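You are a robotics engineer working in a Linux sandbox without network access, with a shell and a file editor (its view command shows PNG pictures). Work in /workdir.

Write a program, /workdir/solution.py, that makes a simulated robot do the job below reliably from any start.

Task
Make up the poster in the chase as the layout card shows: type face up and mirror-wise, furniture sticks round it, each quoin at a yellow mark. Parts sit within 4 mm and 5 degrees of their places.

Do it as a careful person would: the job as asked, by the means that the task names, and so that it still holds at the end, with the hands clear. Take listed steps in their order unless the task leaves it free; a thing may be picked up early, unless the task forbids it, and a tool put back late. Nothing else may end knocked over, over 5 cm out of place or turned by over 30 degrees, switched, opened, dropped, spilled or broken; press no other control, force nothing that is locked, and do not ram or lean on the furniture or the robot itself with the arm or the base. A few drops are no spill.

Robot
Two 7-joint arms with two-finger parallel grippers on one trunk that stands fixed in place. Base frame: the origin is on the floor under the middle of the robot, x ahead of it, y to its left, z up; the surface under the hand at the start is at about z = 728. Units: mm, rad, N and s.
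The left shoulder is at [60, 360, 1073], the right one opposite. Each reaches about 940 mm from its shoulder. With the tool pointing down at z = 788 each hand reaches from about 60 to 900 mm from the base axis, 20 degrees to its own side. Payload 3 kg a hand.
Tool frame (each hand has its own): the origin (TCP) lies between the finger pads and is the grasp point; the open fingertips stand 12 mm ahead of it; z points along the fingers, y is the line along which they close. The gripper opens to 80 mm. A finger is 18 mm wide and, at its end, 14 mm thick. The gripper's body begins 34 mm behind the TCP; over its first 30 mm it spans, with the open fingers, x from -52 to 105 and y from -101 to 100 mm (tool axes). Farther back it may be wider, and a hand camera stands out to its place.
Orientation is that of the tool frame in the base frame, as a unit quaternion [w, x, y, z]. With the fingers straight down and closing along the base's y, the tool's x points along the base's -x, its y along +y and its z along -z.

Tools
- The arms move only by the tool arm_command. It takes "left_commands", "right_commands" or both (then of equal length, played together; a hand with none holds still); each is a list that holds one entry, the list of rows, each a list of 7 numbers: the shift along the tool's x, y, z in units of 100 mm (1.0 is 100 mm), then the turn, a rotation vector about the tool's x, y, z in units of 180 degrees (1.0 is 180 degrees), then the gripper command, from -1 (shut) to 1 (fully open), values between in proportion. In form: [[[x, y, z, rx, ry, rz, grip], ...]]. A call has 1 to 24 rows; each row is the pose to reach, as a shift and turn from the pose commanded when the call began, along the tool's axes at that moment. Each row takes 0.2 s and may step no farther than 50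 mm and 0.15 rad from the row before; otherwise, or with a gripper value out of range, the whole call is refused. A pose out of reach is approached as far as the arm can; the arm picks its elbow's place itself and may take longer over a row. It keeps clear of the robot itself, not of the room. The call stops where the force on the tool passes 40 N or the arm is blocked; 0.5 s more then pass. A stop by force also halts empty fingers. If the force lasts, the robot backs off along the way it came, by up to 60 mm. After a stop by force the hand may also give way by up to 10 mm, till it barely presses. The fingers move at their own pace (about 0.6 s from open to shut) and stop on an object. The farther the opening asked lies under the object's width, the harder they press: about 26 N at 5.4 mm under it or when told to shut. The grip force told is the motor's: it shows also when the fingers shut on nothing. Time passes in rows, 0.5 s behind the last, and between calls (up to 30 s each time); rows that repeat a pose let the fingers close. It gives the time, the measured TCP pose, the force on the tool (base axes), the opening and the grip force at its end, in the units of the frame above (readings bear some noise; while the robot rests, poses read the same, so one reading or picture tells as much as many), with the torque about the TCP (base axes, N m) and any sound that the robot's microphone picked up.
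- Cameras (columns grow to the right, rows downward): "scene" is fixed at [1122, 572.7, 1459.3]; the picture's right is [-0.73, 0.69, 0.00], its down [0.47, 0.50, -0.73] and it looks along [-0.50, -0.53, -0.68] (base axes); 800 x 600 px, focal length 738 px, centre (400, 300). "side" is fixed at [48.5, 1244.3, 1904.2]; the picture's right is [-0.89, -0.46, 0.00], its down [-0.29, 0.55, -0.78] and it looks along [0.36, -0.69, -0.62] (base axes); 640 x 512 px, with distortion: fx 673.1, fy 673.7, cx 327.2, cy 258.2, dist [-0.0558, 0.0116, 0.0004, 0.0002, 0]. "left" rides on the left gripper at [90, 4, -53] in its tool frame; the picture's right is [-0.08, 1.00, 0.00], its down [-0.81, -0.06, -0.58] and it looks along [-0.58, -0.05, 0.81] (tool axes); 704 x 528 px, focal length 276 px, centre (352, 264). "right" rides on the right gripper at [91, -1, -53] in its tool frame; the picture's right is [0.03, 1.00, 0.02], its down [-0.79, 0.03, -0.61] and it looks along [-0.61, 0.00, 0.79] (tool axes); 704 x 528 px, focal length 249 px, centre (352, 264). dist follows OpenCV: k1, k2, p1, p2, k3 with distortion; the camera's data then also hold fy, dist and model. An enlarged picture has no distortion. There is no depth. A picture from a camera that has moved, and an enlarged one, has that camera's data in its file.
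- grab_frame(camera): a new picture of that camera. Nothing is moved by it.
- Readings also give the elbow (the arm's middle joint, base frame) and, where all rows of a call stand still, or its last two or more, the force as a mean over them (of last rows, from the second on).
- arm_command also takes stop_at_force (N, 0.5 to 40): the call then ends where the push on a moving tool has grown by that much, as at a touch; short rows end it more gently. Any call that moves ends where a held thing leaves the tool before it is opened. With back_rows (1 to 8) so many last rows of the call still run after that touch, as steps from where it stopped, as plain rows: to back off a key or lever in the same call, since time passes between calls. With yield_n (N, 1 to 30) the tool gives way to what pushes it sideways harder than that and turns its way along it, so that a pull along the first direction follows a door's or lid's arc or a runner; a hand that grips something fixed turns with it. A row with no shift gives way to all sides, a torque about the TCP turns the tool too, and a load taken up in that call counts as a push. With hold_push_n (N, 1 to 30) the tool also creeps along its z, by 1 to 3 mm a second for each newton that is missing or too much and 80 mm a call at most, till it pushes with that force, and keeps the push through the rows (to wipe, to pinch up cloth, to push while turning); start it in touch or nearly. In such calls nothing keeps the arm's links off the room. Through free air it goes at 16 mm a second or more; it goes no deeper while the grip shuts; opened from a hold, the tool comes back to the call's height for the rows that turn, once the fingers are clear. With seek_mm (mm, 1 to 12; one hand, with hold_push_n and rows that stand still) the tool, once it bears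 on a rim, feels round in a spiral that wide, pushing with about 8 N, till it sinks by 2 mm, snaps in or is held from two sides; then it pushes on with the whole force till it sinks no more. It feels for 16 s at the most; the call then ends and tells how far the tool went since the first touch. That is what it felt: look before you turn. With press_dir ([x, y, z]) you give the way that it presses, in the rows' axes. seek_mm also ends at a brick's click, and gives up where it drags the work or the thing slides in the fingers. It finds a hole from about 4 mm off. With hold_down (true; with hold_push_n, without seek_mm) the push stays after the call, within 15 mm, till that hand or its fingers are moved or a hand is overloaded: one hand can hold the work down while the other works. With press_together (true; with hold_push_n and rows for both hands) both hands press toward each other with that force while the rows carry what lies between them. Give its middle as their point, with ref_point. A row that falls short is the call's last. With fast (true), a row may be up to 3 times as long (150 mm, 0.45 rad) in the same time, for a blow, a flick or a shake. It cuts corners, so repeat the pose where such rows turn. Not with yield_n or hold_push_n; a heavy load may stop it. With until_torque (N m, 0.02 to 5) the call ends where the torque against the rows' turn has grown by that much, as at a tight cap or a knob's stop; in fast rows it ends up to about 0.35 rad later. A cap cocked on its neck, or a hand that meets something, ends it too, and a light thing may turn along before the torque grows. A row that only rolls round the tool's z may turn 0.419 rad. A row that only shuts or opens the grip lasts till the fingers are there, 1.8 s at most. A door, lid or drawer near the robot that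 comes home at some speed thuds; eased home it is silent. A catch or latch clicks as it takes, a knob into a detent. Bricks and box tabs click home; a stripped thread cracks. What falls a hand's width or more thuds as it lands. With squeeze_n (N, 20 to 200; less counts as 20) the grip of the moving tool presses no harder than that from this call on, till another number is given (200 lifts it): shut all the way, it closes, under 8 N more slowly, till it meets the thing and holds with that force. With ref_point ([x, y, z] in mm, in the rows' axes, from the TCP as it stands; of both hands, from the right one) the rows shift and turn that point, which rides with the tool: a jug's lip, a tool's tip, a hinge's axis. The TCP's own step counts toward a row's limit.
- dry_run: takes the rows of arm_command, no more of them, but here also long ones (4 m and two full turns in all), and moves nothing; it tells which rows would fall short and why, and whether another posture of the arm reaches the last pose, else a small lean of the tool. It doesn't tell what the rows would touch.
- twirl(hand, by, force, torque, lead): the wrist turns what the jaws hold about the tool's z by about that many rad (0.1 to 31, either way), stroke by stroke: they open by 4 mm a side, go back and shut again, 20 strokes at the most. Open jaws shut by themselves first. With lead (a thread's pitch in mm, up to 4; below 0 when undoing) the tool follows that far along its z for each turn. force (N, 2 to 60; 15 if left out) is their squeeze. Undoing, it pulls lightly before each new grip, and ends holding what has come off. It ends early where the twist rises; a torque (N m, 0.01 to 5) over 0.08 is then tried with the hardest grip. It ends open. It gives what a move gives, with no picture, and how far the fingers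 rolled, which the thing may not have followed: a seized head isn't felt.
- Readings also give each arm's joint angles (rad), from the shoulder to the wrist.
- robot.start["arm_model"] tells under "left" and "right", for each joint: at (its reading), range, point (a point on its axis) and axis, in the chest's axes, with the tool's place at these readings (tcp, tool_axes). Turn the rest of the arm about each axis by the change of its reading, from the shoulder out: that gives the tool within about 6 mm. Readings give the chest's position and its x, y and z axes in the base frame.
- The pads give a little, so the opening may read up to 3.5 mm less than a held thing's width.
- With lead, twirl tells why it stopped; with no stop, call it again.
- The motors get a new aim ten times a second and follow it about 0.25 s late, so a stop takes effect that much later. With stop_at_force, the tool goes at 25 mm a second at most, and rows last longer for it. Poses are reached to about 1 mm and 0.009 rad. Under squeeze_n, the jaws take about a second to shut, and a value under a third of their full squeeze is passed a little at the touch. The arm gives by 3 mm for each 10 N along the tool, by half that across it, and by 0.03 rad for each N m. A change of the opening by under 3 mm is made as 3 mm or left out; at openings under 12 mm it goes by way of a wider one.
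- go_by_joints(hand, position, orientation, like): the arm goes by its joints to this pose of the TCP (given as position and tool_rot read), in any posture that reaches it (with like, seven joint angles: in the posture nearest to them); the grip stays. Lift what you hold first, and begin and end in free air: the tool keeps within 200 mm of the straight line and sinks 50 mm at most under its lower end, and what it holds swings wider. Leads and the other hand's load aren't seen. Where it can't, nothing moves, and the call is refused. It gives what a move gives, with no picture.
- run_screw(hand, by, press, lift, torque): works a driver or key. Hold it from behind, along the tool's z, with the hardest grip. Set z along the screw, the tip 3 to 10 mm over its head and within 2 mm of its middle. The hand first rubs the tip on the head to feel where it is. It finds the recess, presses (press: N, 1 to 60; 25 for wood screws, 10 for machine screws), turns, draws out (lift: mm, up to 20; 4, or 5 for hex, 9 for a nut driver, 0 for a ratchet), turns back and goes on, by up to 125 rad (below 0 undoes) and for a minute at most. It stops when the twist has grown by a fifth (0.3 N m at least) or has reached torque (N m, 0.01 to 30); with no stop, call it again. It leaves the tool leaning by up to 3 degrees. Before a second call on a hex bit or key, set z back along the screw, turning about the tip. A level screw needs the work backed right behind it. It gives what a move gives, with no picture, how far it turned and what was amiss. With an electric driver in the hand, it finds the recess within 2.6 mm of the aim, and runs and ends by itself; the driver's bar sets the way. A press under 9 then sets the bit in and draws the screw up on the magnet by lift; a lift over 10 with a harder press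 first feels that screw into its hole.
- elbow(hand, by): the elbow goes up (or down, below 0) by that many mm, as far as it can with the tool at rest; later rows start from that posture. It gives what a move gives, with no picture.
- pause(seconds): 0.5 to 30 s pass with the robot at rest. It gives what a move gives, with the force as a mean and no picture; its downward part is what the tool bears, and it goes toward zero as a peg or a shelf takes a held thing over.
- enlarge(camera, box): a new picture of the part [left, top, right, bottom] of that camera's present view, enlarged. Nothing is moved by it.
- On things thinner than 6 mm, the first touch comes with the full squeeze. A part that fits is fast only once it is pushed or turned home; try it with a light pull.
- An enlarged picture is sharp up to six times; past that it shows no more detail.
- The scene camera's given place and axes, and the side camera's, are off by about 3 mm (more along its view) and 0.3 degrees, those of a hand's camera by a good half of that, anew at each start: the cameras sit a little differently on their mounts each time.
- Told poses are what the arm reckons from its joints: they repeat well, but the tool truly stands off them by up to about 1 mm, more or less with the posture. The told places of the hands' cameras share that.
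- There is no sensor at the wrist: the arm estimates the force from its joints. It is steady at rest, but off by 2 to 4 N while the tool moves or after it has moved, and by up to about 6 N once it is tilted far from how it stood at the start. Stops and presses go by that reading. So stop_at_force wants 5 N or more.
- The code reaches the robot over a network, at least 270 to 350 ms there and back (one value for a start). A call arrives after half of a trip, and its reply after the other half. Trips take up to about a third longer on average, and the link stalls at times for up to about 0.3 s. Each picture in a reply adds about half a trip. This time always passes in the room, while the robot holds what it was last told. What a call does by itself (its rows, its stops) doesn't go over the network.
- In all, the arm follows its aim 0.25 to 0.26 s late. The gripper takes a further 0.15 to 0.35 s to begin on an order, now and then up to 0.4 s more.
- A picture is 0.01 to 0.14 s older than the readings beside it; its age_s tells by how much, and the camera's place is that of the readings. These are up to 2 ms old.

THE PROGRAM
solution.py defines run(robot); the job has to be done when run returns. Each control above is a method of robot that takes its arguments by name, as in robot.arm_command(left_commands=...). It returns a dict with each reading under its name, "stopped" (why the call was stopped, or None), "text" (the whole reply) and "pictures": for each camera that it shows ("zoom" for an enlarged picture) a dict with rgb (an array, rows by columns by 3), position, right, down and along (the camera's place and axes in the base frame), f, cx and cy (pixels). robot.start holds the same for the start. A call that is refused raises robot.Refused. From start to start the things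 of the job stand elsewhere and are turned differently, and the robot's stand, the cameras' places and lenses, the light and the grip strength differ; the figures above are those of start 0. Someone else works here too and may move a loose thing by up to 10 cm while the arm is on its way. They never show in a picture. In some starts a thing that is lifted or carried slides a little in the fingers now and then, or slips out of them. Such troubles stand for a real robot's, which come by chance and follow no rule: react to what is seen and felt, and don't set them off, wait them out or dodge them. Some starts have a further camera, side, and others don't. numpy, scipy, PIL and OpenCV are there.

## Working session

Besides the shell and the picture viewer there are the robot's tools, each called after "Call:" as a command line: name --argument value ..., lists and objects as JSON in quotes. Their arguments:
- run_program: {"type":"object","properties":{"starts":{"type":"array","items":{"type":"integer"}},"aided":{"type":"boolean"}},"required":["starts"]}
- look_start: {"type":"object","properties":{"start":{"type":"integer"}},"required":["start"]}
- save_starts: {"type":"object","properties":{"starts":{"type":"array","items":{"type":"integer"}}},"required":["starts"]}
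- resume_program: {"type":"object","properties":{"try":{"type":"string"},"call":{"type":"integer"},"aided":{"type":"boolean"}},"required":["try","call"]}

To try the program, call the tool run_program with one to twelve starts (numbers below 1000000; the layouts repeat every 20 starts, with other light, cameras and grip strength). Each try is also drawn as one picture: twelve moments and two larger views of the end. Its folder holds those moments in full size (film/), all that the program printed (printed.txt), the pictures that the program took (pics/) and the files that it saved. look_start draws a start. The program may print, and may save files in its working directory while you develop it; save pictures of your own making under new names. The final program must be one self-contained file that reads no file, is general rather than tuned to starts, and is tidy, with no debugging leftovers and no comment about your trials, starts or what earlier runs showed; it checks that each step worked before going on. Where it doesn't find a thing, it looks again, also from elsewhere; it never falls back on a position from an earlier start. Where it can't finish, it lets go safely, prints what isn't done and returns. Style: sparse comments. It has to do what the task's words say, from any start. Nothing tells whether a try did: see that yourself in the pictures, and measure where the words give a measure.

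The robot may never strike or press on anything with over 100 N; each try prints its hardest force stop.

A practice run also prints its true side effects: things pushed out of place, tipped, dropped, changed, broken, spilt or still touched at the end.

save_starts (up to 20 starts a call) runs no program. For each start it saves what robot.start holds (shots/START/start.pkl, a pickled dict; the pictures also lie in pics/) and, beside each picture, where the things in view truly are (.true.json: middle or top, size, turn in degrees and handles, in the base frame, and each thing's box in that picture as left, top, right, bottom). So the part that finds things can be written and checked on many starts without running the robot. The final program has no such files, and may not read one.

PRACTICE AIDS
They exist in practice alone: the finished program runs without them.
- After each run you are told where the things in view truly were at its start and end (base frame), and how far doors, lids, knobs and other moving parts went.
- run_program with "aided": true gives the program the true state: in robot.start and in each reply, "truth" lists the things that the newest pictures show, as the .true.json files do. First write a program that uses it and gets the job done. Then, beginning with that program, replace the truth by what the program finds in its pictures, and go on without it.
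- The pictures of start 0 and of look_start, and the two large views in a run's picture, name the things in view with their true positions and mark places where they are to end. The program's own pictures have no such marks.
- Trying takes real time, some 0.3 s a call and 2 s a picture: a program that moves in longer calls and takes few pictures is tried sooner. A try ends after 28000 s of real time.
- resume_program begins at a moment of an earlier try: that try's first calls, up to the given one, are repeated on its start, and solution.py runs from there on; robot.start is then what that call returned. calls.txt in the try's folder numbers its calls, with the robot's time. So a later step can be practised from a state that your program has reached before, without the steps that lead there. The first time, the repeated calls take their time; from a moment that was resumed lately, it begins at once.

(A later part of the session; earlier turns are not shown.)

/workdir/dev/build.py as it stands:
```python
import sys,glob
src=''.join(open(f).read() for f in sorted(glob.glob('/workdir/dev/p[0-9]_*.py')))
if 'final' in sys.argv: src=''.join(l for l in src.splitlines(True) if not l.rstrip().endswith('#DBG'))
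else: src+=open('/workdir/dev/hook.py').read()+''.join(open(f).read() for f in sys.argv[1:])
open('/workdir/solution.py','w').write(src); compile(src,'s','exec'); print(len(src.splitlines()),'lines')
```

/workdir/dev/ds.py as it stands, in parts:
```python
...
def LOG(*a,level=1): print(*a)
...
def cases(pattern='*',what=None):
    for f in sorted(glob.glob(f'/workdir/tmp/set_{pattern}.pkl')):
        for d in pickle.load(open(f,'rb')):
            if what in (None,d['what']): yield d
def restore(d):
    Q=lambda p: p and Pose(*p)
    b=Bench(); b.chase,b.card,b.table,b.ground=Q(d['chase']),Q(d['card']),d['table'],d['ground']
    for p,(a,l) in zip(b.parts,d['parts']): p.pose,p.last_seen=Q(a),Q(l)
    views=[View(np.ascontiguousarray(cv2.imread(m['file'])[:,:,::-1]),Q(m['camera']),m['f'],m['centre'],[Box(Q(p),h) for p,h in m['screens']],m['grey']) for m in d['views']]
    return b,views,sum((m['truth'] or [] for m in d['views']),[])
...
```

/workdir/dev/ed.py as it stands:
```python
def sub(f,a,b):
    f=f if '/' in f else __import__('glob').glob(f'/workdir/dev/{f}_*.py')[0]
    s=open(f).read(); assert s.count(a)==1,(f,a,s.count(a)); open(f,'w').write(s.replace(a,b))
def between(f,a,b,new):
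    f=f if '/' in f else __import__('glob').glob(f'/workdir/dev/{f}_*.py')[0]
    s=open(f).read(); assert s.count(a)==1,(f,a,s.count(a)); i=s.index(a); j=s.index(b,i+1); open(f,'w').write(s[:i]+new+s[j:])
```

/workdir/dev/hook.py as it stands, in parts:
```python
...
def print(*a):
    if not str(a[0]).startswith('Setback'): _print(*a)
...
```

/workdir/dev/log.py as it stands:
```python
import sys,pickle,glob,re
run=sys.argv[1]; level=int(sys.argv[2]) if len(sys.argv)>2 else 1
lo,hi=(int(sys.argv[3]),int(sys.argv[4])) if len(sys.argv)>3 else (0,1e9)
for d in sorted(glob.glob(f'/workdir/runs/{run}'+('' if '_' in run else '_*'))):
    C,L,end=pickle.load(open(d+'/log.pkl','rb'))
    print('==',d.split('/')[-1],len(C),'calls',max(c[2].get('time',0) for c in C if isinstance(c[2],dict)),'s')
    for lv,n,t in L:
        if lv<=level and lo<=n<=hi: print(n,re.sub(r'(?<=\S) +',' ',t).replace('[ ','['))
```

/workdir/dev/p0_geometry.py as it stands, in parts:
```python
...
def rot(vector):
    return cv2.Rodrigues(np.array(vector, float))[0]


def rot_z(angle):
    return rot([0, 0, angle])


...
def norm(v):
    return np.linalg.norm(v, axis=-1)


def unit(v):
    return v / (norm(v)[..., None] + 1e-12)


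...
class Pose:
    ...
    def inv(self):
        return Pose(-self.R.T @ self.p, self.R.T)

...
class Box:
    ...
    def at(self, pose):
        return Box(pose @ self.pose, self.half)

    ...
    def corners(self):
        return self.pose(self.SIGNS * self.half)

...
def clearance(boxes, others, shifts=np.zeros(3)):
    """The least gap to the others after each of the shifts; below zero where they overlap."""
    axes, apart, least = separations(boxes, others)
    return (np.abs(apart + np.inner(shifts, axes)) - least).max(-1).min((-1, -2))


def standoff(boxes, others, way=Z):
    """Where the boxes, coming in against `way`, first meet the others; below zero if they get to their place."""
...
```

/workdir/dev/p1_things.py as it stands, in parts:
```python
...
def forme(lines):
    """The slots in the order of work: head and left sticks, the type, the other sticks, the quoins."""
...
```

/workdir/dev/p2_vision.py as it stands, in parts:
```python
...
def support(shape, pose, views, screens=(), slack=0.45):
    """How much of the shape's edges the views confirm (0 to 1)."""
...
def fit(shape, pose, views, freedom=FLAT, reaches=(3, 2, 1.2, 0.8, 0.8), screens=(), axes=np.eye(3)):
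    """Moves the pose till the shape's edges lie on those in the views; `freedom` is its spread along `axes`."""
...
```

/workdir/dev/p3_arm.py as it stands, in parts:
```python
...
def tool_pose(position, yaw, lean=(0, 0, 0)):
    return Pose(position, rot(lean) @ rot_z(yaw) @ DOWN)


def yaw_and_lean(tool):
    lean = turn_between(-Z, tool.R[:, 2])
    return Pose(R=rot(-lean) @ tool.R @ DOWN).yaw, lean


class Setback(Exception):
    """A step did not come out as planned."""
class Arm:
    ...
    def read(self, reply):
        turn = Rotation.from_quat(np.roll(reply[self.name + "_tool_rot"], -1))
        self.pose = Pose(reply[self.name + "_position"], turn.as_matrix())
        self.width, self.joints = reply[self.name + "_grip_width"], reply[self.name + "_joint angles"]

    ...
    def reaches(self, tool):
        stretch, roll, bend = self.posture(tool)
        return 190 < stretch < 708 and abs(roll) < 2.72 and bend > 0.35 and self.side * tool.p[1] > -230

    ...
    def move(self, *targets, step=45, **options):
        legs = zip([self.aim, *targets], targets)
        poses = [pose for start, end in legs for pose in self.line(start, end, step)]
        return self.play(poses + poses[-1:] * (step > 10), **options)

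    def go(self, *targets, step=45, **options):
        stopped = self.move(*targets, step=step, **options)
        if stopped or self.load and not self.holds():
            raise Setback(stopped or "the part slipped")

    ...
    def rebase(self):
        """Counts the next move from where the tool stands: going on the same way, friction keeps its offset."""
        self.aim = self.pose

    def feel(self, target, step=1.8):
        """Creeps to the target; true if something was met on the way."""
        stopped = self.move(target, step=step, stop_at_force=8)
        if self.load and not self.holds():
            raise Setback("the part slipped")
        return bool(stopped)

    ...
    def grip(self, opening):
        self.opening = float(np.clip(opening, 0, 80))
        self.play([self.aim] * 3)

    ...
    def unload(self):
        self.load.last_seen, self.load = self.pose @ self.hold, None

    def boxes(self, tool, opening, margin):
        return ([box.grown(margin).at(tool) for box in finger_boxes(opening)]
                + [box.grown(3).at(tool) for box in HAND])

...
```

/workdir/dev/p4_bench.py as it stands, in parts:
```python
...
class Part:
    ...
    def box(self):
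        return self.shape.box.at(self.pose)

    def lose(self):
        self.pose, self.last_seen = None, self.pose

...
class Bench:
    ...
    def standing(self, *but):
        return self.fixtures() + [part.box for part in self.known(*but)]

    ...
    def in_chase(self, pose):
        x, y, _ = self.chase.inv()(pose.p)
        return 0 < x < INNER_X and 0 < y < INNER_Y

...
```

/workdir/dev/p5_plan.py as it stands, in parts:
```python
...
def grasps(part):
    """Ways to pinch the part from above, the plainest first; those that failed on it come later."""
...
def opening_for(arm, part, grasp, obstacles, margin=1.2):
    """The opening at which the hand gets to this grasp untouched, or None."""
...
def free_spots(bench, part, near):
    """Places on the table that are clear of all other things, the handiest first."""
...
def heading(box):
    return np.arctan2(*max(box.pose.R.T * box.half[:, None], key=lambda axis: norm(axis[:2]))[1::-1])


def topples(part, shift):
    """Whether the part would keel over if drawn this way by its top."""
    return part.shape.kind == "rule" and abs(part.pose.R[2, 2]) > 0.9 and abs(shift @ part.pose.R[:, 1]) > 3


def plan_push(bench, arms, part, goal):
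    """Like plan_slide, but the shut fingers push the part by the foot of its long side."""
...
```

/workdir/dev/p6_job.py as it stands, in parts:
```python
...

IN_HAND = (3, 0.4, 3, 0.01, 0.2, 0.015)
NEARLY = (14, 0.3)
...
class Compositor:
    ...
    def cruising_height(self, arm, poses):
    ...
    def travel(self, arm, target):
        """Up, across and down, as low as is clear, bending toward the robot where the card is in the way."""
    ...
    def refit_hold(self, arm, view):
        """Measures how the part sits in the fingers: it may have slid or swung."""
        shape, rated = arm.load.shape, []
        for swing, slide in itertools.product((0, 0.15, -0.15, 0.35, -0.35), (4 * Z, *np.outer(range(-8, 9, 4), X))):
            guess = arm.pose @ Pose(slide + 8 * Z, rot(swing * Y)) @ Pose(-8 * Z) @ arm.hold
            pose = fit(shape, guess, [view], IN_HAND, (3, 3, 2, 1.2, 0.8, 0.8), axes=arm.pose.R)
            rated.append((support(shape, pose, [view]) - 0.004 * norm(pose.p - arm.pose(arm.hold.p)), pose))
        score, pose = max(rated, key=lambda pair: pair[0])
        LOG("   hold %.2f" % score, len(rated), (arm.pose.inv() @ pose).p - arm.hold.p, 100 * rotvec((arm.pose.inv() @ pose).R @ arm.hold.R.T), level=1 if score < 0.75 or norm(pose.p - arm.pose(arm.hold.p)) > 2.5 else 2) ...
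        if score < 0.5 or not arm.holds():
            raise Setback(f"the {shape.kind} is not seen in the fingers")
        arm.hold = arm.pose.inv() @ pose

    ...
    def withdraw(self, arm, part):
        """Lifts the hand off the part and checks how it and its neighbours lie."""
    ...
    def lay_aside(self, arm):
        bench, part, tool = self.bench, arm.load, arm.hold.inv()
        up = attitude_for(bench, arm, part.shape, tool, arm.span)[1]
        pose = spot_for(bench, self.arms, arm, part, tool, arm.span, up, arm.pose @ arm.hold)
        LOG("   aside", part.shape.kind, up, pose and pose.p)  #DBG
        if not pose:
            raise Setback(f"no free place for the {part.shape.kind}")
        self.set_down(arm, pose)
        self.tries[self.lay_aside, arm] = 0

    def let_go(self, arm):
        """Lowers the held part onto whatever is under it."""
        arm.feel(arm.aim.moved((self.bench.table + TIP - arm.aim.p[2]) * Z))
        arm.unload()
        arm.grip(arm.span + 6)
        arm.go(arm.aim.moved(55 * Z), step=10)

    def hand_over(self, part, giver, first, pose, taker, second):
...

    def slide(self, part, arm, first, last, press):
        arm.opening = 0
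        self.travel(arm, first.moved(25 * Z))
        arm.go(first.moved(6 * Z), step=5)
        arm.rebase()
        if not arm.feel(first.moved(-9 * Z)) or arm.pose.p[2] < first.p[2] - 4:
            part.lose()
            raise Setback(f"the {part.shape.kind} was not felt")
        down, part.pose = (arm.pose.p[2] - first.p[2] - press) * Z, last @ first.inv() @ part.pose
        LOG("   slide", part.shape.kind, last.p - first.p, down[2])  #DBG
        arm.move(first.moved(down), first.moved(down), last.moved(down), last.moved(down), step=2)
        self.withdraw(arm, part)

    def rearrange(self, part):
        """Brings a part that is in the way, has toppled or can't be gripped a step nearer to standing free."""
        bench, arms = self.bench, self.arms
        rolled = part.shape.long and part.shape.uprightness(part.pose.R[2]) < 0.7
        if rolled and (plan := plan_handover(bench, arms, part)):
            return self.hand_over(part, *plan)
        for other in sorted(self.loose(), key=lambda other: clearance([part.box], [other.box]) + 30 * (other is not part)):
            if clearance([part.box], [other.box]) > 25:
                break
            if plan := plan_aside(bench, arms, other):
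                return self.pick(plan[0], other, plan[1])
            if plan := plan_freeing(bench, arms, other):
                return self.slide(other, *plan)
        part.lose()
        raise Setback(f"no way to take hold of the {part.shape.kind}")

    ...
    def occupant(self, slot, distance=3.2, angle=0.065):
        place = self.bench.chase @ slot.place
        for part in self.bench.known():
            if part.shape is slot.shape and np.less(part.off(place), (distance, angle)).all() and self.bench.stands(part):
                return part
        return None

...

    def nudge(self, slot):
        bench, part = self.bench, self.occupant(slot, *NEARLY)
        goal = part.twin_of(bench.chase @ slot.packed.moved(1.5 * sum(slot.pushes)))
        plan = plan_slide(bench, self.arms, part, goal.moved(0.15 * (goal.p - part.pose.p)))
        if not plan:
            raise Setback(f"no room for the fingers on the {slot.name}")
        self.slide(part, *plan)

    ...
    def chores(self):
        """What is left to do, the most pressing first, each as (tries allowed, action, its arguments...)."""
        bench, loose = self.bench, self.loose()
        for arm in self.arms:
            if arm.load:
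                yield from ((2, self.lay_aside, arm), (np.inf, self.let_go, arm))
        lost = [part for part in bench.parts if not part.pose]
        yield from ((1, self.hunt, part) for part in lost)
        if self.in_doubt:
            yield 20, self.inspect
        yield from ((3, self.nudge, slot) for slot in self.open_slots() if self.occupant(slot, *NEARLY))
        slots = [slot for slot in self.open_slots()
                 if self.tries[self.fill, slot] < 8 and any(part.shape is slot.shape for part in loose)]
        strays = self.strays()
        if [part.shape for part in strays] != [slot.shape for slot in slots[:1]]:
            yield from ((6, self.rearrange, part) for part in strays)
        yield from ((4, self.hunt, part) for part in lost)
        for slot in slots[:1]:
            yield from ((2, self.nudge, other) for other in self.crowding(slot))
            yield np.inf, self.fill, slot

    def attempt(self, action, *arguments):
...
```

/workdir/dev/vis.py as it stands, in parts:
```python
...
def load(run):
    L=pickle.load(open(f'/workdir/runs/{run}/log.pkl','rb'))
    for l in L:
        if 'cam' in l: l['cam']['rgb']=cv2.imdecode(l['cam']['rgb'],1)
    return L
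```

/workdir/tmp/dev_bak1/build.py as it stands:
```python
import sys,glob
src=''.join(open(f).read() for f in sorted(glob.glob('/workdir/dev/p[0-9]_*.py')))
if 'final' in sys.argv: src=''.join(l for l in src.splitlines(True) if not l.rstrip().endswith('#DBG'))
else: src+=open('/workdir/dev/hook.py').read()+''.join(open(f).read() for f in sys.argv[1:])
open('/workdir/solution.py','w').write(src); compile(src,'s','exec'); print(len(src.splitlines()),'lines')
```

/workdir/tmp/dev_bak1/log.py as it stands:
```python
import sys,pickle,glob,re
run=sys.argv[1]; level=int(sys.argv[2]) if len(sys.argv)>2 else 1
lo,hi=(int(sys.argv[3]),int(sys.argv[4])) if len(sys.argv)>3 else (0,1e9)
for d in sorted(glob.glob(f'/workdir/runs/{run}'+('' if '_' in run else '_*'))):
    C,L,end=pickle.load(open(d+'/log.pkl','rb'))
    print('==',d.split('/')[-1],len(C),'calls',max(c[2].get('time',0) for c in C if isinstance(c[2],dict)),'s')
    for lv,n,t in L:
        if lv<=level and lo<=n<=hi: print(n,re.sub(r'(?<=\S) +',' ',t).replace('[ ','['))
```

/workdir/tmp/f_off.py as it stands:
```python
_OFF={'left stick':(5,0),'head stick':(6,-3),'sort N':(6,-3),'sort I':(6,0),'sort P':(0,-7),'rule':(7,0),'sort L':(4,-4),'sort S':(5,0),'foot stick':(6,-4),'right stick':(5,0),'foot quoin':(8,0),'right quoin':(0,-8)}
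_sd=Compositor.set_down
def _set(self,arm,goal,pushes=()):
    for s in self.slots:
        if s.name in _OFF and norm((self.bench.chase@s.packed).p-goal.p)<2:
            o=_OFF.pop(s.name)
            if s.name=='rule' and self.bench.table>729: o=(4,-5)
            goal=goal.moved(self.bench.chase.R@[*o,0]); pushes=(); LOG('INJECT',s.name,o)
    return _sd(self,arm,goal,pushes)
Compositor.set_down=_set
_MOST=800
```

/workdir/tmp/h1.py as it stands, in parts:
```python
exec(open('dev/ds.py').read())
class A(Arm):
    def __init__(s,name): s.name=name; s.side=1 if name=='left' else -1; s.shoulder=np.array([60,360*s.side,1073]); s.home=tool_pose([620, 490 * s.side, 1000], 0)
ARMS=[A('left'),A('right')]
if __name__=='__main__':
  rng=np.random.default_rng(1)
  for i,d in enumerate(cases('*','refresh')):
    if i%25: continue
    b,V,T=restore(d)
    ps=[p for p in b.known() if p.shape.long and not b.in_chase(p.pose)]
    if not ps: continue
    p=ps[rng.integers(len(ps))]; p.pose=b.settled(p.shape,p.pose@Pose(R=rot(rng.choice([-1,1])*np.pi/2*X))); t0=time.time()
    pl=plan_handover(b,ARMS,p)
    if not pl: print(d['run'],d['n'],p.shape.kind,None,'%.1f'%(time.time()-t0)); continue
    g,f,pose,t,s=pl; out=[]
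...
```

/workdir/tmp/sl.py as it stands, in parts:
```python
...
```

```bash
cd /workdir && python3 - <<'E'
exec(open('dev/ed.py').read())
s=open('dev/p5_plan.py').read()
s=s[:s.index("def topples(")]+'''def plan_push(bench, arms, part, shift):
    """A (goal, arm, path, press) with which the shut fingers push the part by `shift`; they lean into narrow gaps."""
    obstacles, way, heights = bench.obstacles(part), unit(shift), part.box.corners()[:, 2]
    shoulder = part.shape.blocks[0].at(part.pose).corners()[:, 2].max()
    levels = (heights.min() + 4, shoulder - 8, shoulder - 4.5, shoulder - 2.5)
    for level, lean, arm, half in itertools.product(levels, (0, 0.35, -0.35, 0.7, -0.7), arms, (np.pi, 0)):
        first = tool_pose(part.pose.p, np.arctan2(way[1], way[0]) + half, lean * np.cross(Z, way))
        first = first.moved((level - arm.boxes(first, 0, 0)[0].corners()[:, 2].min()) * Z)
        touch = first.moved(-way * standoff(arm.boxes(first, 0, 0)[:2], [part.box], -way))
        first, last = touch.moved(-1.5 * way), touch.moved(shift)
        if (arm.reaches(first) and arm.reaches(last)
                and standoff(arm.boxes(first, 0, 0.8) + arm.boxes(last, 0, 0.8), obstacles) < 0):
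            return part.pose.moved(shift), arm, [first, last, last, last.moved(-4 * way)], 0
    return None


def plan_draw(bench, arms, part, shift):
    """Like plan_push, but the fingertips draw the part by its top, as far as friction lets them."""
    obstacles, options = bench.obstacles(part), []
    for arm, quarter, offset in itertools.product(arms, range(4), (0, 3, -3, 6, -6, 9, -9, 11, -11)):
        yaw = heading(part.box) + quarter * np.pi / 2
        first = tool_pose(part.pose.p + rot_z(yaw) @ X * offset, yaw)
        first = first.moved(standoff(arm.boxes(first, 0, 0)[:2], [part.box]) * Z)
        last = first.moved(shift + unit(shift))
        if arm.reaches(first) and arm.reaches(last):
            blocked = standoff(arm.boxes(first, 0, 0.8) + arm.boxes(last, 0, 0.8), obstacles)
            cost = abs(offset) + 4 * max(blocked, -2) - 2 * (quarter % 2) + 0.01 * norm(first.p - arm.shoulder)
            options += [(cost, part.pose.moved(shift), arm, [first, first, last, last], 3.2)] * int(blocked < 2)
    return min(options, key=lambda option: option[0])[1:] if options else None


def plan_freeing(bench, arms, part):
    """The shortest push, or else draw, after which the fingers have room at the part."""
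    obstacles, moved, freeing = bench.obstacles(part), Part(part.shape.kind), []
    plain = [grasp for cost, grasp in grasps(part) if cost < 9]
    for distance, eighth in itertools.product((10, 18, 29, 38), (0, 4, 2, 6, 1, 3, 5, 7)):
        shift = rot_z(heading(part.box) + eighth * np.pi / 4) @ X * distance
        moved.pose = part.pose.moved(shift - 3 * unit(shift))
        if (clearance([part.box], obstacles, np.linspace(0.2, 1, 5)[:, None] * shift).min() > -1.5
                and any(opening_for(arm, moved, grasp, obstacles) for arm in arms for grasp in plain)):
            if eighth % 2 == 0 and (plan := plan_push(bench, arms, part, shift)):
                return plan
            freeing.append(shift)
    return next(filter(None, (plan_draw(bench, arms, part, shift) for shift in freeing)), None)


'''
open('dev/p5_plan.py','w').write(s)
between('p6',"    def slide(self","    def rearrange(",'''    def slide(self, part, goal, arm, path, press):
        arm.opening = 0
        self.travel(arm, path[0].moved(36 * Z))
        arm.go(path[0].moved(28 * Z), step=4)
        arm.rebase()
        arm.feel(path[0].moved(-3 * press * Z))
        short = arm.pose.p[2] - path[0].p[2]
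        if abs(short) > 1.5 + press:
            part.lose()
            raise Setback(f"the {part.shape.kind} is not where the fingers felt for it")
        LOG("   slide", part.shape.kind, goal.p - part.pose.p, "press", press, "short %.1f" % short, yaw_and_lean(path[0])[1])  #DBG
        part.pose, self.in_doubt = goal, True
        arm.move(*(pose.moved((short - press) * Z) for pose in path), step=1.5)
        self.withdraw(arm, part)

''')
between('p6',"    def nudge(self","        if not plan:",'''    def nudge(self, slot):
        bench, part = self.bench, self.occupant(slot, *NEARLY)
        off = (slot.packed.p + 0.8 * sum(slot.pushes) - bench.chase.inv()(part.pose.p)) * [1, 1, 0]
        most = bench.chase.R @ (off * (np.abs(off) == np.abs(off).max()))
        plan = (plan_push(bench, self.arms, part, most) or plan_draw(bench, self.arms, part, bench.chase.R @ off)
                or plan_draw(bench, self.arms, part, most / 2))
''')
between('p6',"    def let_go(self","        arm.unload()\n        arm.grip(arm.span + 6)",'''    def let_go(self, arm):
        """Lowers the held part by feel, over free ground if the arm gets there."""
        for spot in free_spots(self.bench, arm.load, arm.home.p)[:1]:
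            self.attempt(self.travel, arm, tool_pose([*spot, self.bench.table + 90], 0))
        room = -standoff(arm.boxes(arm.aim, arm.span + 6, 3), self.bench.obstacles())
        arm.feel(arm.aim.moved(-room * Z))
''')
sub('p6',"        self.tries[self.lay_aside, arm] = 0\n","")
sub('p6',"""(np.inf, self.let_go, arm))
""","""(np.inf, self.let_go, arm))
            self.tries[self.lay_aside, arm] = 0
""")
sub('p6',"yield 20, self.inspect","yield np.inf, self.inspect")
sub('p6',"((3, self.nudge, slot) for","((4, self.nudge, slot) for")
between('p6',"        for swing, slide in itertools.product((0, 0.15","            rated.append((support",'''        slips = [(swing * Y, slide) for swing in (0, 0.15, -0.15, 0.35, -0.35)
                 for slide in (4 * Z, *np.outer(range(-8, 9, 4), X))]
        slips += [(roll * X, sink * Z) for roll in (0.1, -0.1, 0.2, -0.2, 0.3, -0.3) for sink in (0, 3)]
        for turn, slide in slips:
            guess = arm.pose @ Pose(slide + 8 * Z, rot(turn)) @ Pose(-8 * Z) @ arm.hold
            pose = fit(shape, guess, [view], ASKEW if turn[0] else IN_HAND, (3, 3, 2, 1.2, 0.8, 0.8), axes=arm.pose.R)
''')
sub('p6',"            rated.append((support(shape, pose, [view]) - 0.004 * norm(pose.p - arm.pose(arm.hold.p)), pose))","""            doubt = 0.004 * norm(pose.p - arm.pose(arm.hold.p)) + 0.08 * bool(turn[0])
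            rated.append((support(shape, pose, [view]) - doubt, pose))""")
sub('p6',"IN_HAND = (3, 0.4, 3, 0.01, 0.2, 0.015)","IN_HAND, ASKEW = (3, 0.4, 3, 0.01, 0.2, 0.015), (3, 3, 3, 0.1, 0.2, 0.05)")
E
cat > tmp/e7.py <<'E'
exec(open('dev/ds.py').read())
class A: pass
for d in cases(sys.argv[1],'hold'):
    b,V,T=restore(d); arm=A(); arm.load=Part(d['kind']); arm.pose=Pose(*d['tool']); arm.hold=Pose(*d['hold']); arm.holds=lambda: True
    print(d['n'],d['kind'],end=' ')
    try: Compositor.refit_hold(None,arm,V[0])
    except Setback as s: print(s)
E
python3 dev/collect.py 012_start6:500; python3 tmp/e7.py 012_start6
```

```text
012_start6 diverged at 60: arm_command vs enlarge 2
53 wide    hold 0.95 42 [-0.72 -0.43  0.48] [-0.1  -0.38  0.11]
```

```bash
cd /workdir && python3 - <<'E'
exec(open('dev/ed.py').read())
sub('p6',"""            self.tries[self.lay_aside, arm] = 0
""","""            else:
                del self.tries[self.lay_aside, arm]
""")
E
cat > tmp/h2.py <<'E'
__name__='x'; exec(open('tmp/h1.py').read())
LINES=[['T','N','I','R','P'],['star','E','L','A','S']]
d=next(cases('010_start6','refresh')); b,V,T=restore(d)
job=Compositor.__new__(Compositor); job.bench=b; job.arms=ARMS; job.slots=forme(LINES)
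def slide(part,goal,arm,path,press):
    low=arm.boxes(path[0],0,0)[0].corners()[:,2].min()-b.chase.p[2]; way=unit(goal.p-part.pose.p)
    print(' %s %.2f z%.0f'%('draw' if press else 'push',yaw_and_lean(path[0])[1]@np.cross(Z,way),low),end=' |')
job.slide=slide; done=[]
for s in job.slots:
    p=[p for p in b.parts if p.shape is s.shape and p not in done][0]; done.append(p); print(s.name,end=': ')
    for off in ((5,0),(9,0),(13,0),(0,-5),(0,-9),(0,-13)):
        p.pose=b.chase@s.packed.moved([*off,0])
        if clearance([p.box],b.standing(p))<-.5: continue
        print(off,end='')
        try: job.nudge(s)
        except Setback: print(' NONE',end=' |')
    p.pose=b.chase@s.packed; print()
E
python3 tmp/h2.py
```

```text
left stick: (5, 0) push 0.00 z4 |(9, 0) push 0.00 z4 |(13, 0) push 0.00 z4 |
head stick: (5, 0) draw 0.00 z16 |(9, 0) draw 0.00 z16 |(13, 0) draw 0.00 z16 |(0, -5) push 0.00 z4 |(0, -9) push 0.00 z4 |(0, -13) push 0.00 z4 |
sort T: (5, 0) push 0.00 z4 |(9, 0) push 0.00 z4 |(13, 0) push 0.00 z4 |(0, -5) push 0.00 z18 |(0, -9) push 0.00 z18 |(0, -13) push 0.00 z18 |
sort N: (5, 0) push 0.00 z4 |(9, 0) push 0.00 z4 |(13, 0) push 0.00 z4 |(0, -5) push -0.35 z4 |(0, -9) push -0.35 z4 |(0, -13) push -0.35 z4 |
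sort I: (5, 0) push 0.00 z4 |(9, 0) push 0.00 z4 |(13, 0) push 0.00 z4 |(0, -5) draw 0.00 z23 |(0, -9) draw 0.00 z23 |(0, -13) draw 0.00 z23 |
sort R: (5, 0) push 0.00 z4 |(9, 0) push 0.00 z4 |(13, 0) push 0.00 z4 |(0, -5) push -0.35 z4 |(0, -9) push -0.35 z4 |(0, -13) push -0.35 z4 |
sort P: (5, 0) push 0.00 z4 |(9, 0) push 0.00 z4 |(13, 0) push 0.35 z13 |(0, -5) draw 0.00 z23 |(0, -9) draw 0.00 z23 |(0, -13) draw 0.00 z23 |
rule: (5, 0) draw 0.00 z23 |(9, 0) draw 0.00 z23 |(13, 0) draw 0.00 z23 |(0, -5) push 0.00 z4 |(0, -9) push 0.00 z4 |(0, -13) push 0.00 z4 |
sort star: (5, 0) push 0.00 z4 |(9, 0) push 0.00 z4 |(13, 0) push 0.00 z4 |(0, -5) push 0.00 z18 |(0, -9) push 0.00 z18 |(0, -13) push 0.00 z18 |
sort E: (5, 0) push 0.00 z4 |(9, 0) push 0.00 z4 |(13, 0) push 0.00 z4 |(0, -5) draw 0.00 z23 |(0, -9) draw 0.00 z23 |(0, -13) draw 0.00 z23 |
sort L: (5, 0) push 0.00 z4 |(9, 0) push 0.00 z4 |(13, 0) push 0.00 z4 |(0, -5) draw 0.00 z23 |(0, -9) draw 0.00 z23 |(0, -13) draw 0.00 z23 |
sort A: (5, 0) push 0.00 z4 |(9, 0) push 0.00 z4 |(13, 0) push 0.00 z4 |(0, -5) push -0.35 z4 |(0, -9) push 0.00 z13 |(0, -13) push 0.35 z13 |
sort S: (5, 0) push 0.00 z4 |(9, 0) push 0.00 z4 |(13, 0) push 0.35 z13 |(0, -5) draw 0.00 z23 |(0, -9) draw 0.00 z23 |(0, -13) draw 0.00 z23 |
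foot stick: (5, 0) push -0.35 z4 |(9, 0) push 0.00 z11 |(13, 0) draw 0.00 z16 |(0, -5) push -0.70 z11 |(0, -9) push -0.70 z13 |(0, -13) draw 0.00 z16 |
right stick: (5, 0) push -0.70 z12 |(9, 0) push -0.70 z14 |(13, 0) draw 0.00 z16 |
foot quoin: (5, 0) draw 0.00 z16 |(9, 0) draw 0.00 z16 |(13, 0) draw 0.00 z16 |
right quoin: (0, -5) draw 0.00 z16 |(0, -9) draw 0.00 z16 |(0, -13) draw 0.00 z16 |
```

```bash
cd /workdir && python3 - <<'E'
exec(open('dev/ed.py').read())
between('p5',"    levels = (heights.min()","        first = first.moved((level",'''    levels, leans = (heights.min() + 4, shoulder - 8, shoulder - 4.5, shoulder - 2.5), (0, -0.35, 0.35, -0.7, 0.7)
    for level, lean, offset, arm, half in itertools.product(levels, leans, (0, 7, -7), arms, (np.pi, 0)):
        across = np.cross(Z, way)
        first = tool_pose(part.pose.p + offset * across, np.arctan2(way[1], way[0]) + half, lean * across)
''')
sub('p5',"""        if (arm.reaches(first) and arm.reaches(last)
                and standoff(arm.boxes(first, 0, 0.8) + arm.boxes(last, 0, 0.8), obstacles) < 0):
""","""        if (arm.reaches(first) and arm.reaches(last)
                and standoff(arm.boxes(first, 0, 0.8) + arm.boxes(last.moved(-2.5 * way), 0, 0.8), obstacles) < 0):
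""")
E
python3 tmp/h2.py | sed -e 's/ push 0.00 z4 |/ ok|/g'; python3 - <<'E'
s=open('/workdir/tmp/f_off.py').read()
s=s.replace("if s.name=='rule' and self.bench.table>729: o=(4,-5)","if s.name=='rule': o=(7,-5)").replace('_MOST=800','_MOST=900')
open('/workdir/tmp/f_off.py','w').write(s)
E
python3 dev/build.py tmp/f_off.py
```

```text
left stick: (5, 0) ok|(9, 0) ok|(13, 0) ok|
head stick: (5, 0) ok|(9, 0) ok|(13, 0) push -0.70 z8 |(0, -5) ok|(0, -9) ok|(0, -13) ok|
sort T: (5, 0) ok|(9, 0) ok|(13, 0) ok|(0, -5) ok|(0, -9) ok|(0, -13) ok|
sort N: (5, 0) ok|(9, 0) ok|(13, 0) ok|(0, -5) ok|(0, -9) ok|(0, -13) ok|
sort I: (5, 0) ok|(9, 0) ok|(13, 0) ok|(0, -5) push -0.35 z4 |(0, -9) push -0.35 z4 |(0, -13) push -0.35 z4 |
sort R: (5, 0) ok|(9, 0) ok|(13, 0) ok|(0, -5) ok|(0, -9) ok|(0, -13) ok|
sort P: (5, 0) ok|(9, 0) ok|(13, 0) push 0.35 z13 |(0, -5) ok|(0, -9) ok|(0, -13) ok|
rule: (5, 0) push -0.35 z4 |(9, 0) push 0.00 z12 |(13, 0) push 0.35 z12 |(0, -5) ok|(0, -9) ok|(0, -13) ok|
sort star: (5, 0) ok|(9, 0) ok|(13, 0) ok|(0, -5) ok|(0, -9) ok|(0, -13) push 0.35 z13 |
sort E: (5, 0) ok|(9, 0) ok|(13, 0) ok|(0, -5) ok|(0, -9) ok|(0, -13) push 0.35 z13 |
sort L: (5, 0) ok|(9, 0) ok|(13, 0) ok|(0, -5) ok|(0, -9) ok|(0, -13) push 0.35 z13 |
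sort A: (5, 0) ok|(9, 0) ok|(13, 0) ok|(0, -5) ok|(0, -9) ok|(0, -13) push 0.35 z13 |
sort S: (5, 0) ok|(9, 0) ok|(13, 0) push 0.35 z13 |(0, -5) ok|(0, -9) ok|(0, -13) push 0.35 z13 |
foot stick: (5, 0) ok|(9, 0) ok|(13, 0) push 0.35 z13 |(0, -5) push -0.70 z11 |(0, -9) push -0.70 z13 |(0, -13) draw 0.00 z16 |
right stick: (5, 0) push -0.70 z12 |(9, 0) push -0.70 z14 |(13, 0) draw 0.00 z16 |
foot quoin: (5, 0) draw 0.00 z16 |(9, 0) draw 0.00 z16 |(13, 0) draw 0.00 z16 |
right quoin: (0, -5) draw 0.00 z16 |(0, -9) draw 0.00 z16 |(0, -13) draw 0.00 z16 |
1666 lines
```

Call:
run_program --starts '[6,4]' --aided true

```text
start 6: the program ran to its end; ended at 1840 s after 824 calls; force stops 0; side effects: none; picture: runs/013_start6/film.png
truly, at the start (base frame, mm): wide furniture stick middle [702.0, -196.0, 735.0], turned -80.0 degrees; wide furniture stick middle [591.0, -244.0, 735.0], turned -88.0 degrees; poster letter t middle [559.0, 224.0, 739.0], turned -60.0 degrees; poster letter n middle [541.0, 423.0, 739.0], turned 96.0 degrees; poster letter i middle [776.0, 261.0, 739.0], turned -94.0 degrees; poster letter r middle [849.0, 292.0, 739.0], turned -162.0 degrees; poster letter p middle [680.0, 325.0, 739.0], turned 87.0 degrees; star ornament middle [634.0, 427.0, 739.0], turned -146.0 degrees; poster letter e middle [630.0, 203.0, 739.0], turned 0.0 degrees; poster letter l middle [432.0, 197.0, 739.0], turned -13.0 degrees; poster letter a middle [690.0, 229.0, 739.0], turned -132.0 degrees; poster letter s middle [406.0, -218.0, 739.0], turned -34.0 degrees; thick brass rule middle [496.0, -178.0, 739.0], turned 92.0 degrees; narrow furniture stick middle [551.0, -193.0, 735.0], turned -98.0 degrees; narrow furniture stick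 middle [633.0, -168.0, 735.0], turned 101.0 degrees; poster quoin middle [387.0, -49.0, 736.0], turned -136.0 degrees
truly, at the end (base frame, mm): wide furniture stick middle [650.0, 37.0, 741.0], turned -94.0 degrees; wide furniture stick middle [596.0, 121.0, 741.0], turned 176.0 degrees; poster letter t middle [623.0, 94.0, 745.0], turned -94.0 degrees; poster letter n middle [621.0, 63.0, 745.0], turned -94.0 degrees; poster letter i middle [619.0, 38.0, 745.0], turned -94.0 degrees; poster letter r middle [617.0, 14.0, 745.0], turned -94.0 degrees; poster letter p middle [615.0, -16.0, 745.0], turned -94.0 degrees; star ornament middle [575.0, 100.0, 745.0], turned -94.0 degrees; poster letter e middle [573.0, 75.0, 745.0], turned -94.0 degrees; poster letter l middle [571.0, 48.0, 745.0], turned -94.0 degrees; poster letter a middle [569.0, 19.0, 745.0], turned -94.0 degrees; poster letter s middle [567.0, -13.0, 745.0], turned -94.0 degrees; thick brass rule middle [595.0, 41.0, 745.0], turned -94.0 degrees; narrow furniture stick middle [543.0, 44.0, 741.0], turned -94.0 degrees; narrow furniture stick middle [586.0, -35.0, 741.0], turned -4.0 degrees; poster quoin middle [578.0, -50.0, 742.0], turned -4.0 degrees
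Not done: right quoin

start 4: the program ran to its end; ended at 1450 s after 668 calls; force stops 0; side effects: none; picture: runs/013_start4/film.png
truly, at the start (base frame, mm): wide furniture stick middle [755.0, -234.0, 744.0], turned -92.0 degrees; wide furniture stick middle [556.0, -286.0, 744.0], turned 105.0 degrees; poster letter t middle [796.0, 23.0, 748.0], turned -163.0 degrees; poster letter n middle [566.0, 307.0, 748.0], turned 95.0 degrees; poster letter i middle [579.0, 200.0, 748.0], turned -125.0 degrees; poster letter r middle [671.0, 239.0, 748.0], turned 126.0 degrees; poster letter p middle [502.0, 424.0, 748.0], turned -72.0 degrees; star ornament middle [462.0, 281.0, 748.0], turned -99.0 degrees; poster letter e middle [484.0, 202.0, 748.0], turned -147.0 degrees; poster letter l middle [467.0, -276.0, 748.0], turned 78.0 degrees; poster letter a middle [774.0, 272.0, 748.0], turned 150.0 degrees; poster letter s middle [500.0, -194.0, 748.0], turned 177.0 degrees; thick brass rule middle [697.0, -361.0, 748.0], turned 19.0 degrees; narrow furniture stick middle [606.0, -245.0, 744.0], turned -97.0 degrees; narrow furniture stick middle [686.0, -193.0, 744.0], turned -100.0 degrees; poster quoin middle [671.0, 414.0, 745.0], turned -90.0 degrees
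truly, at the end (base frame, mm): wide furniture stick middle [639.0, 49.0, 750.0], turned 111.0 degrees; wide furniture stick middle [555.0, 103.0, 750.0], turned -159.0 degrees; poster letter t middle [590.0, 89.0, 754.0], turned -69.0 degrees; poster letter n middle [601.0, 60.0, 754.0], turned -69.0 degrees; poster letter i middle [609.0, 37.0, 754.0], turned 111.0 degrees; poster letter r middle [618.0, 15.0, 754.0], turned -69.0 degrees; poster letter p middle [629.0, -14.0, 754.0], turned -69.0 degrees; star ornament middle [544.0, 75.0, 754.0], turned -69.0 degrees; poster letter e middle [553.0, 51.0, 754.0], turned -69.0 degrees; poster letter l middle [562.0, 26.0, 754.0], turned -69.0 degrees; poster letter a middle [573.0, -2.0, 754.0], turned -69.0 degrees; poster letter s middle [584.0, -31.0, 754.0], turned -69.0 degrees; thick brass rule middle [587.0, 29.0, 754.0], turned 111.0 degrees; narrow furniture stick middle [539.0, 11.0, 750.0], turned -69.0 degrees; narrow furniture stick middle [609.0, -44.0, 750.0], turned -159.0 degrees; poster quoin middle [525.0, 5.0, 751.0], turned 110.0 degrees
The forme is made up.
```

```bash
cd /workdir && python3 tmp/sl.py 013_start6 013_start4; python3 dev/log.py 013_start6 1 640 900| grep -v "play.*changed by" | grep -v -E "inspect|not seen in its|slide" | cut -c1-100 | tail -n 48; python3 dev/log.py 013 1 44 640 | grep -E "SETB|hunt|hold|lay|rearr|fill" | grep -v "not seen in its" | cut -c1-100
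```

```text
t6 70 wide tool [36.9 70.  17.4] [-2.1 -0.1  0. ] part [16.1 70.9] [-4.  -0.3  0. ] 0.0 0
t6 133 wide tool [177.5 121.9  17.1] [-5.1 -0.3 -0.2] part [ 98.2 128. ] [-6.1  0.6  0. ] 0.0 0
t6 188 N tool [99.5 97.5 16. ] [-4.3 -0.6  0. ] part [73.4 96.1] [-5.  -0.4  0. ] 1.0 0
t6 223 I tool [115.7  97.3  16.7] [-4.5 -0.1  0. ] part [97.4 96.9] [-5.1  0.6  0. ] 0.0 0
t6 278 P tool [148.3  61.5  16.2] [-0.4  5.4 -0.5] part [148.9  92.6] [ 0.5  7.1 -0. ] 0.0 0
t6 317 rule tool [181.   63.5  18.9] [-3.8 -0.5  0. ] part [97.4 69.8] [-5.1  0.6  0. ] 0.0 0
t6 331 rule tool [90.9 57.2 17.5] [0.4 3.5 0.2] part [92.3 70.4] [-0.4  5.  -0. ] 0.0 0
t6 404 L tool [113.5  49.4  16.9] [-2.9 -0.2  0.5] part [89.9 48.2] [-3.1  0.8  0. ] 0.0 0
t6 475 narrow tool [97.8  6.2 27. ] [0.1 2.1 0.3] part [98.  19.7] [-0.2  3.  -0. ] 0.0 0
t6 491 narrow tool [98.5 14.4 29.1] [-5.3  1.7 -0.3] part [97.8 22.7] [-2.1  0.9 -0. ] 0.0 0
t6 529 narrow tool [186.9  72.3  27.4] [-4.   0.1  0.4] part [172.5  71.3] [-2.1  0.9 -0. ] 0.0 0
t6 567 quoin tool [100.6  10.3  29.8] [-7.3 -0.5  0. ] part [ 196.8 -125.5] [0. 0. 0.] 0.0 0
t6 581 narrow tool [184.2  73.2  27.9] [-1.8  0.2  0.3] part [170.4  72.1] [-1.  -0.1  0. ] 0.0 0
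t6 617 quoin tool [182.8  63.8  29.7] [-0.7  7.4 -0.1] part [184.2  62.1] [-0.1  1.  -0. ] 0.0 0
t6 630 quoin tool [183.   63.9  29.8] [-1.4  7.8 -0. ] part [184.1  63.1] [-0.1  1.  -0. ] 0.0 0
t6 643 quoin tool [183.   64.7  29.7] [-1.5  7.2 -0. ] part [184.   64.1] [-0.1  1.  -0. ] 0.0 0
t6 656 quoin tool [183.4  65.1  29.5] [-1.5  6.7  0.4] part [184.   65.1] [0. 0. 0.] 0.0 0
t4 70 wide tool [37.8 72.9 18. ] [-3.7 -0.1 -0.1] part [18.  71.5] [-5.4 -0.1  0. ] 1.0 0
t4 108 wide tool [179.7 122.1  17.8] [-6.7  0.  -0.3] part [ 99.6 128. ] [-7.3  0.6  0. ] 0.0 0
t4 164 N tool [102.   97.5  16.2] [-4.   0.   0.3] part [73.9 97.2] [-5.4 -0.1  0. ] 0.0 0
t4 199 I tool [115.5  97.8  16.5] [-2.5  0.5 -0.5] part [96.7 98.1] [-3.2  0.1  0. ] 0.0 0
t4 255 P tool [155.5  61.9  15.7] [0.4 5.1 0.1] part [148.4  93.3] [-0.7  6.7 -0. ] 2.0 0
t4 293 rule tool [98.2 73.  34.9] [-5.8  4.6  0.1] part [99.4 71.4] [-1.9  0.7 -0. ] 1.0 5
t4 306 rule tool [97.6 72.4 35.1] [-3.8  5.   0.3] part [97.5 72.1] [-2.2 -0.2  0. ] 0.0 10
t4 320 rule tool [95.9 59.2 16. ] [-0.6  2.5 -0.5] part [95.3 71.9] [ 0.5  4.1 -0. ] 0.0 0
t4 397 L tool [113.9  50.3  18.1] [-3.2  0.1 -0.1] part [90.8 49. ] [-4.5 -0.4  0. ] 0.0 0
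t4 429 L tool [86.9 48.3 35. ] [-0.2  4.   0.1] part [87.3 48.2] [-0.8  3.5 -0. ] 0.0 0
t4 467 S tool [175.7  51.2  17.3] [-3.1  0.3  0.1] part [150.9  49.5] [-4.1  0.5  0. ] 0.0 0
t4 504 narrow tool [178.   20.9  16.4] [-4.   0.  -0.4] part [99.  20.1] [-7.3  0.6  0. ] 0.0 0
t4 536 narrow tool [89.9  6.2 25.6] [-0.1  3.3 -0.8] part [91.8 20.7] [ 0.1  3.2 -0. ] -1.0 0
t4 576 quoin tool [101.1   8.6  29.6] [-6.8  1.8  0.1] part [100.1   9. ] [-7.3  0.6  0. ] 0.0 0
t4 590 narrow tool [185.9  71.6  28.1] [-3.3  0.5 -0.4] part [171.8  70.4] [-0.9  0.4 -0. ] 1.0 0
t4 609 narrow tool [185.   69.7  26.9] [-2.5  0.3 -0.1] part [170.9  70.8] [-1.3 -0.6  0. ] -1.0 0
t4 656 quoin tool [184.5  63.6  28.7] [-0.9  7.4 -0.1] part [92.9  9.6] [0. 0. 0.] 0.0 0
708    refresh rule [0.66 0.66] 0.53 [-0.1 -0.12 0.46]
714 CHORE fill ['right quoin'] 6
714 SETBACK no way to take hold of the quoin
714 CHORE hunt ['quoin'] 1
720    found ('0.92', array([578.43, -49.52, 13.86]), array([0., -0., 1.]))
720    refresh rule [0.66 0.65] 0.53 [-0.05 -0.11 0.49]
720    refresh I [0.69 0.69] 0.51 [0.08 0.04 0.17]
726 CHORE fill ['right quoin'] 7
726 SETBACK no way to take hold of the quoin
726 CHORE hunt ['quoin'] 1
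732    found ('0.93', array([578.41, -49.49, 13.85]), array([0., -0., 1.]))
732    refresh rule [0.67 0.69] 0.53 [-0.02 -0.15 0.36]
738 CHORE fill ['right quoin'] 8
738 SETBACK no way to take hold of the quoin
738 CHORE hunt ['quoin'] 1
744    found ('0.92', array([578.44, -49.54, 13.83]), array([-0., -0., 1.]))
744    refresh rule [0.7 0.7] 0.51 [-0.15 -0.14 0.46]
750 CHORE rearrange ['quoin'] 1
750 SETBACK no way to take hold of the quoin
750 CHORE hunt ['quoin'] 1
756    found ('0.91', array([578.42, -49.49, 13.77]), array([-0., 0., 1.]))
756    refresh rule [0.69 0.69] 0.52 [-0.12 -0.11 0.48]
762 CHORE rearrange ['quoin'] 2
762 SETBACK no way to take hold of the quoin
762 CHORE hunt ['quoin'] 1
768    found ('0.94', array([578.44, -49.5 , 13.81]), array([0., -0., 1.]))
768    refresh rule [0.7 0.69] 0.51 [0. -0.08 0.39]
774 CHORE rearrange ['quoin'] 3
774 SETBACK no way to take hold of the quoin
774 CHORE hunt ['quoin'] 1
780    found ('0.91', array([578.41, -49.54, 13.85]), array([0., -0., 1.]))
780    refresh rule [0.66 0.66] 0.56 [-0.09 -0.19 0.43]
786 CHORE rearrange ['quoin'] 4
786 SETBACK no way to take hold of the quoin
786 CHORE hunt ['quoin'] 1
792    found ('0.92', array([578.45, -49.52, 13.82]), array([-0., -0., 1.]))
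792    refresh rule [0.67 0.67] 0.50 [-0.01 -0.09 0.46]
798 CHORE rearrange ['quoin'] 5
798 SETBACK no way to take hold of the quoin
798 CHORE hunt ['quoin'] 1
804    found ('0.90', array([578.44, -49.52, 13.78]), array([-0., -0., 1.]))
804    refresh rule [0.71 0.71] 0.54 [-0.02 -0.19 0.26]
810 CHORE rearrange ['quoin'] 6
810 SETBACK no way to take hold of the quoin
810 CHORE hunt ['quoin'] 1
816    found ('0.92', array([578.42, -49.5 , 13.81]), array([-0., -0., 1.]))
816    refresh rule [0.7 0.71] 0.50 [-0.12 -0.24 0.36]
823 open ['right quoin']
293    play left the force on the tool changed by as much as [0.14 0.35 7.54] [-0. -0. 0.]
294    play left None [0.17 -3.36 3.31] [0. -0. 0.]
295    play left None [-0.8 2.9 -3.2] [0.01 0.01 0. ]
306    play left the force on the tool changed by as much as [-0.06 -0.13 8.88] [-0. 0. 0.]
307    play left None [0.7 -3.1 3.51] [-0. -0. 0.]
308    play left None [-0.2 3.2 -3.7] [0.01 0. -0. ]
429    play left the force on the tool changed by as much as [0.35 0.21 9.6 ] [0. -0. 0.]
430    play left None [-1.54 -1.72 3.29] [0. 0. -0.]
431    play left None [1.5 1.7 -3.3] [0. -0. 0.]
557    hold 0.93 42 [1.87 0.07 1.74] [-0.1 1.07 0.1 ]
576    play right the force on the tool changed by as much as [-0.44 -0.57 10.51] [0. 0. -0.]
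577    play right None [1.51 -1.68 3.31] [0. -0. 0.]
594 CHORE hunt ['rule'] 1
632    play left the force on the tool changed by as much as [0.12 0.77 4. ] [-0. 0. 0.]
637    play left the force on the tool changed by as much as [0.15 0.64 4.6 ] [0. -0. -0.]
83 SETBACK no room for the fingers at the wide
90 CHORE fill ['head stick'] 2
97 CHORE lay_aside ['right'] 1
107 CHORE fill ['head stick'] 3
491    play left the force on the tool changed by as much as [0.52 -0.56 9.87] [0. 0. -0.]
567    play left the force on the tool changed by as much as [0.3 -0.33 9.58] [0. -0. -0.01]
569    play left None [-0.5 3. -3.8] [-0. 0. 0.]
617    play right the force on the tool changed by as much as [0.95 0.58 10.36] [-0. 0. 0.]
630    play right the force on the tool changed by as much as [0.01 0.34 10.24] [0. 0. -0.]
```

```bash
cd /workdir && python3 - <<'E'
exec(open('dev/ed.py').read())
between('p5',"    for level, lean, offset, arm, half","        first = first.moved((level",'''    for level, lean, offset, quarter, arm in itertools.product(levels, leans, (0, 7, -7), (2, 0, 1, 3), arms):
        yaw = np.arctan2(way[1], way[0]) + quarter * np.pi / 2
        first = tool_pose(part.pose.p + offset * np.cross(Z, way), yaw, lean * rot_z(yaw) @ Y)
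''')
E
time python3 tmp/h2.py | sed -e 's/ push 0.00 z4 |/ ok|/g' | tail -n 11
cat > tmp/f_drop.py <<'E'
# drops parts on purpose over the chase or on the way
_hover=Compositor.hover
_ST={}
def _hv(self,arm,goal):
    rng=_ST.setdefault('rng',np.random.default_rng(int(abs(self.bench.card.p[1]))+SEED))
    if self.bench.in_chase(goal) and rng.random()<PROB and _ST.setdefault('n',0)<MOSTN:
        _ST['n']+=1
        tool=(goal@arm.hold.inv()).moved([*rng.normal(0,1,2)*rng.choice([0,12,40]),0],Z*rng.normal(0,1)*rng.choice([0,.3]))
        self.travel(arm,tool.moved((self.cruising_height(arm,[tool])-tool.p[2])*Z))
        LOG('INJECT drop',arm.load.shape.kind,(tool(arm.hold.p)-goal.p)@self.bench.chase.R)
        o=arm.opening; arm.grip(arm.span+8); arm.move(arm.aim.moved(30*Z)); arm.grip(o); raise Setback('the part slipped')
    return _hover(self,arm,goal)
Compositor.hover=_hv
SEED,PROB,MOSTN=0,.4,9
_MOST=1100
E
python3 dev/build.py tmp/f_drop.py
```

```text
sort P: (5, 0) ok|(9, 0) ok|(13, 0) push 0.35 z13 |(0, -5) ok|(0, -9) ok|(0, -13) ok|
rule: (5, 0) push -0.35 z4 |(9, 0) push 0.00 z12 |(13, 0) push 0.35 z12 |(0, -5) ok|(0, -9) ok|(0, -13) ok|
sort star: (5, 0) ok|(9, 0) ok|(13, 0) ok|(0, -5) ok|(0, -9) ok|(0, -13) push 0.35 z13 |
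sort E: (5, 0) ok|(9, 0) ok|(13, 0) ok|(0, -5) ok|(0, -9) ok|(0, -13) push 0.35 z13 |
sort L: (5, 0) ok|(9, 0) ok|(13, 0) ok|(0, -5) ok|(0, -9) ok|(0, -13) push 0.35 z13 |
sort A: (5, 0) ok|(9, 0) ok|(13, 0) ok|(0, -5) ok|(0, -9) ok|(0, -13) push 0.35 z13 |
sort S: (5, 0) ok|(9, 0) ok|(13, 0) push 0.35 z13 |(0, -5) ok|(0, -9) ok|(0, -13) push 0.35 z13 |
foot stick: (5, 0) ok|(9, 0) ok|(13, 0) push 0.35 z13 |(0, -5) push -0.70 z11 |(0, -9) push -0.70 z13 |(0, -13) draw 0.00 z16 |
right stick: (5, 0) push -0.70 z12 |(9, 0) push -0.70 z14 |(13, 0) draw 0.00 z16 |
foot quoin: (5, 0) push 0.00 z12 |(9, 0) push 0.00 z12 |(13, 0) draw 0.00 z16 |
right quoin: (0, -5) push -0.00 z12 |(0, -9) push -0.00 z12 |(0, -13) push -0.00 z12 |
1670 lines
real	0m9.227s
user	0m9.293s
sys	0m0.065s
```

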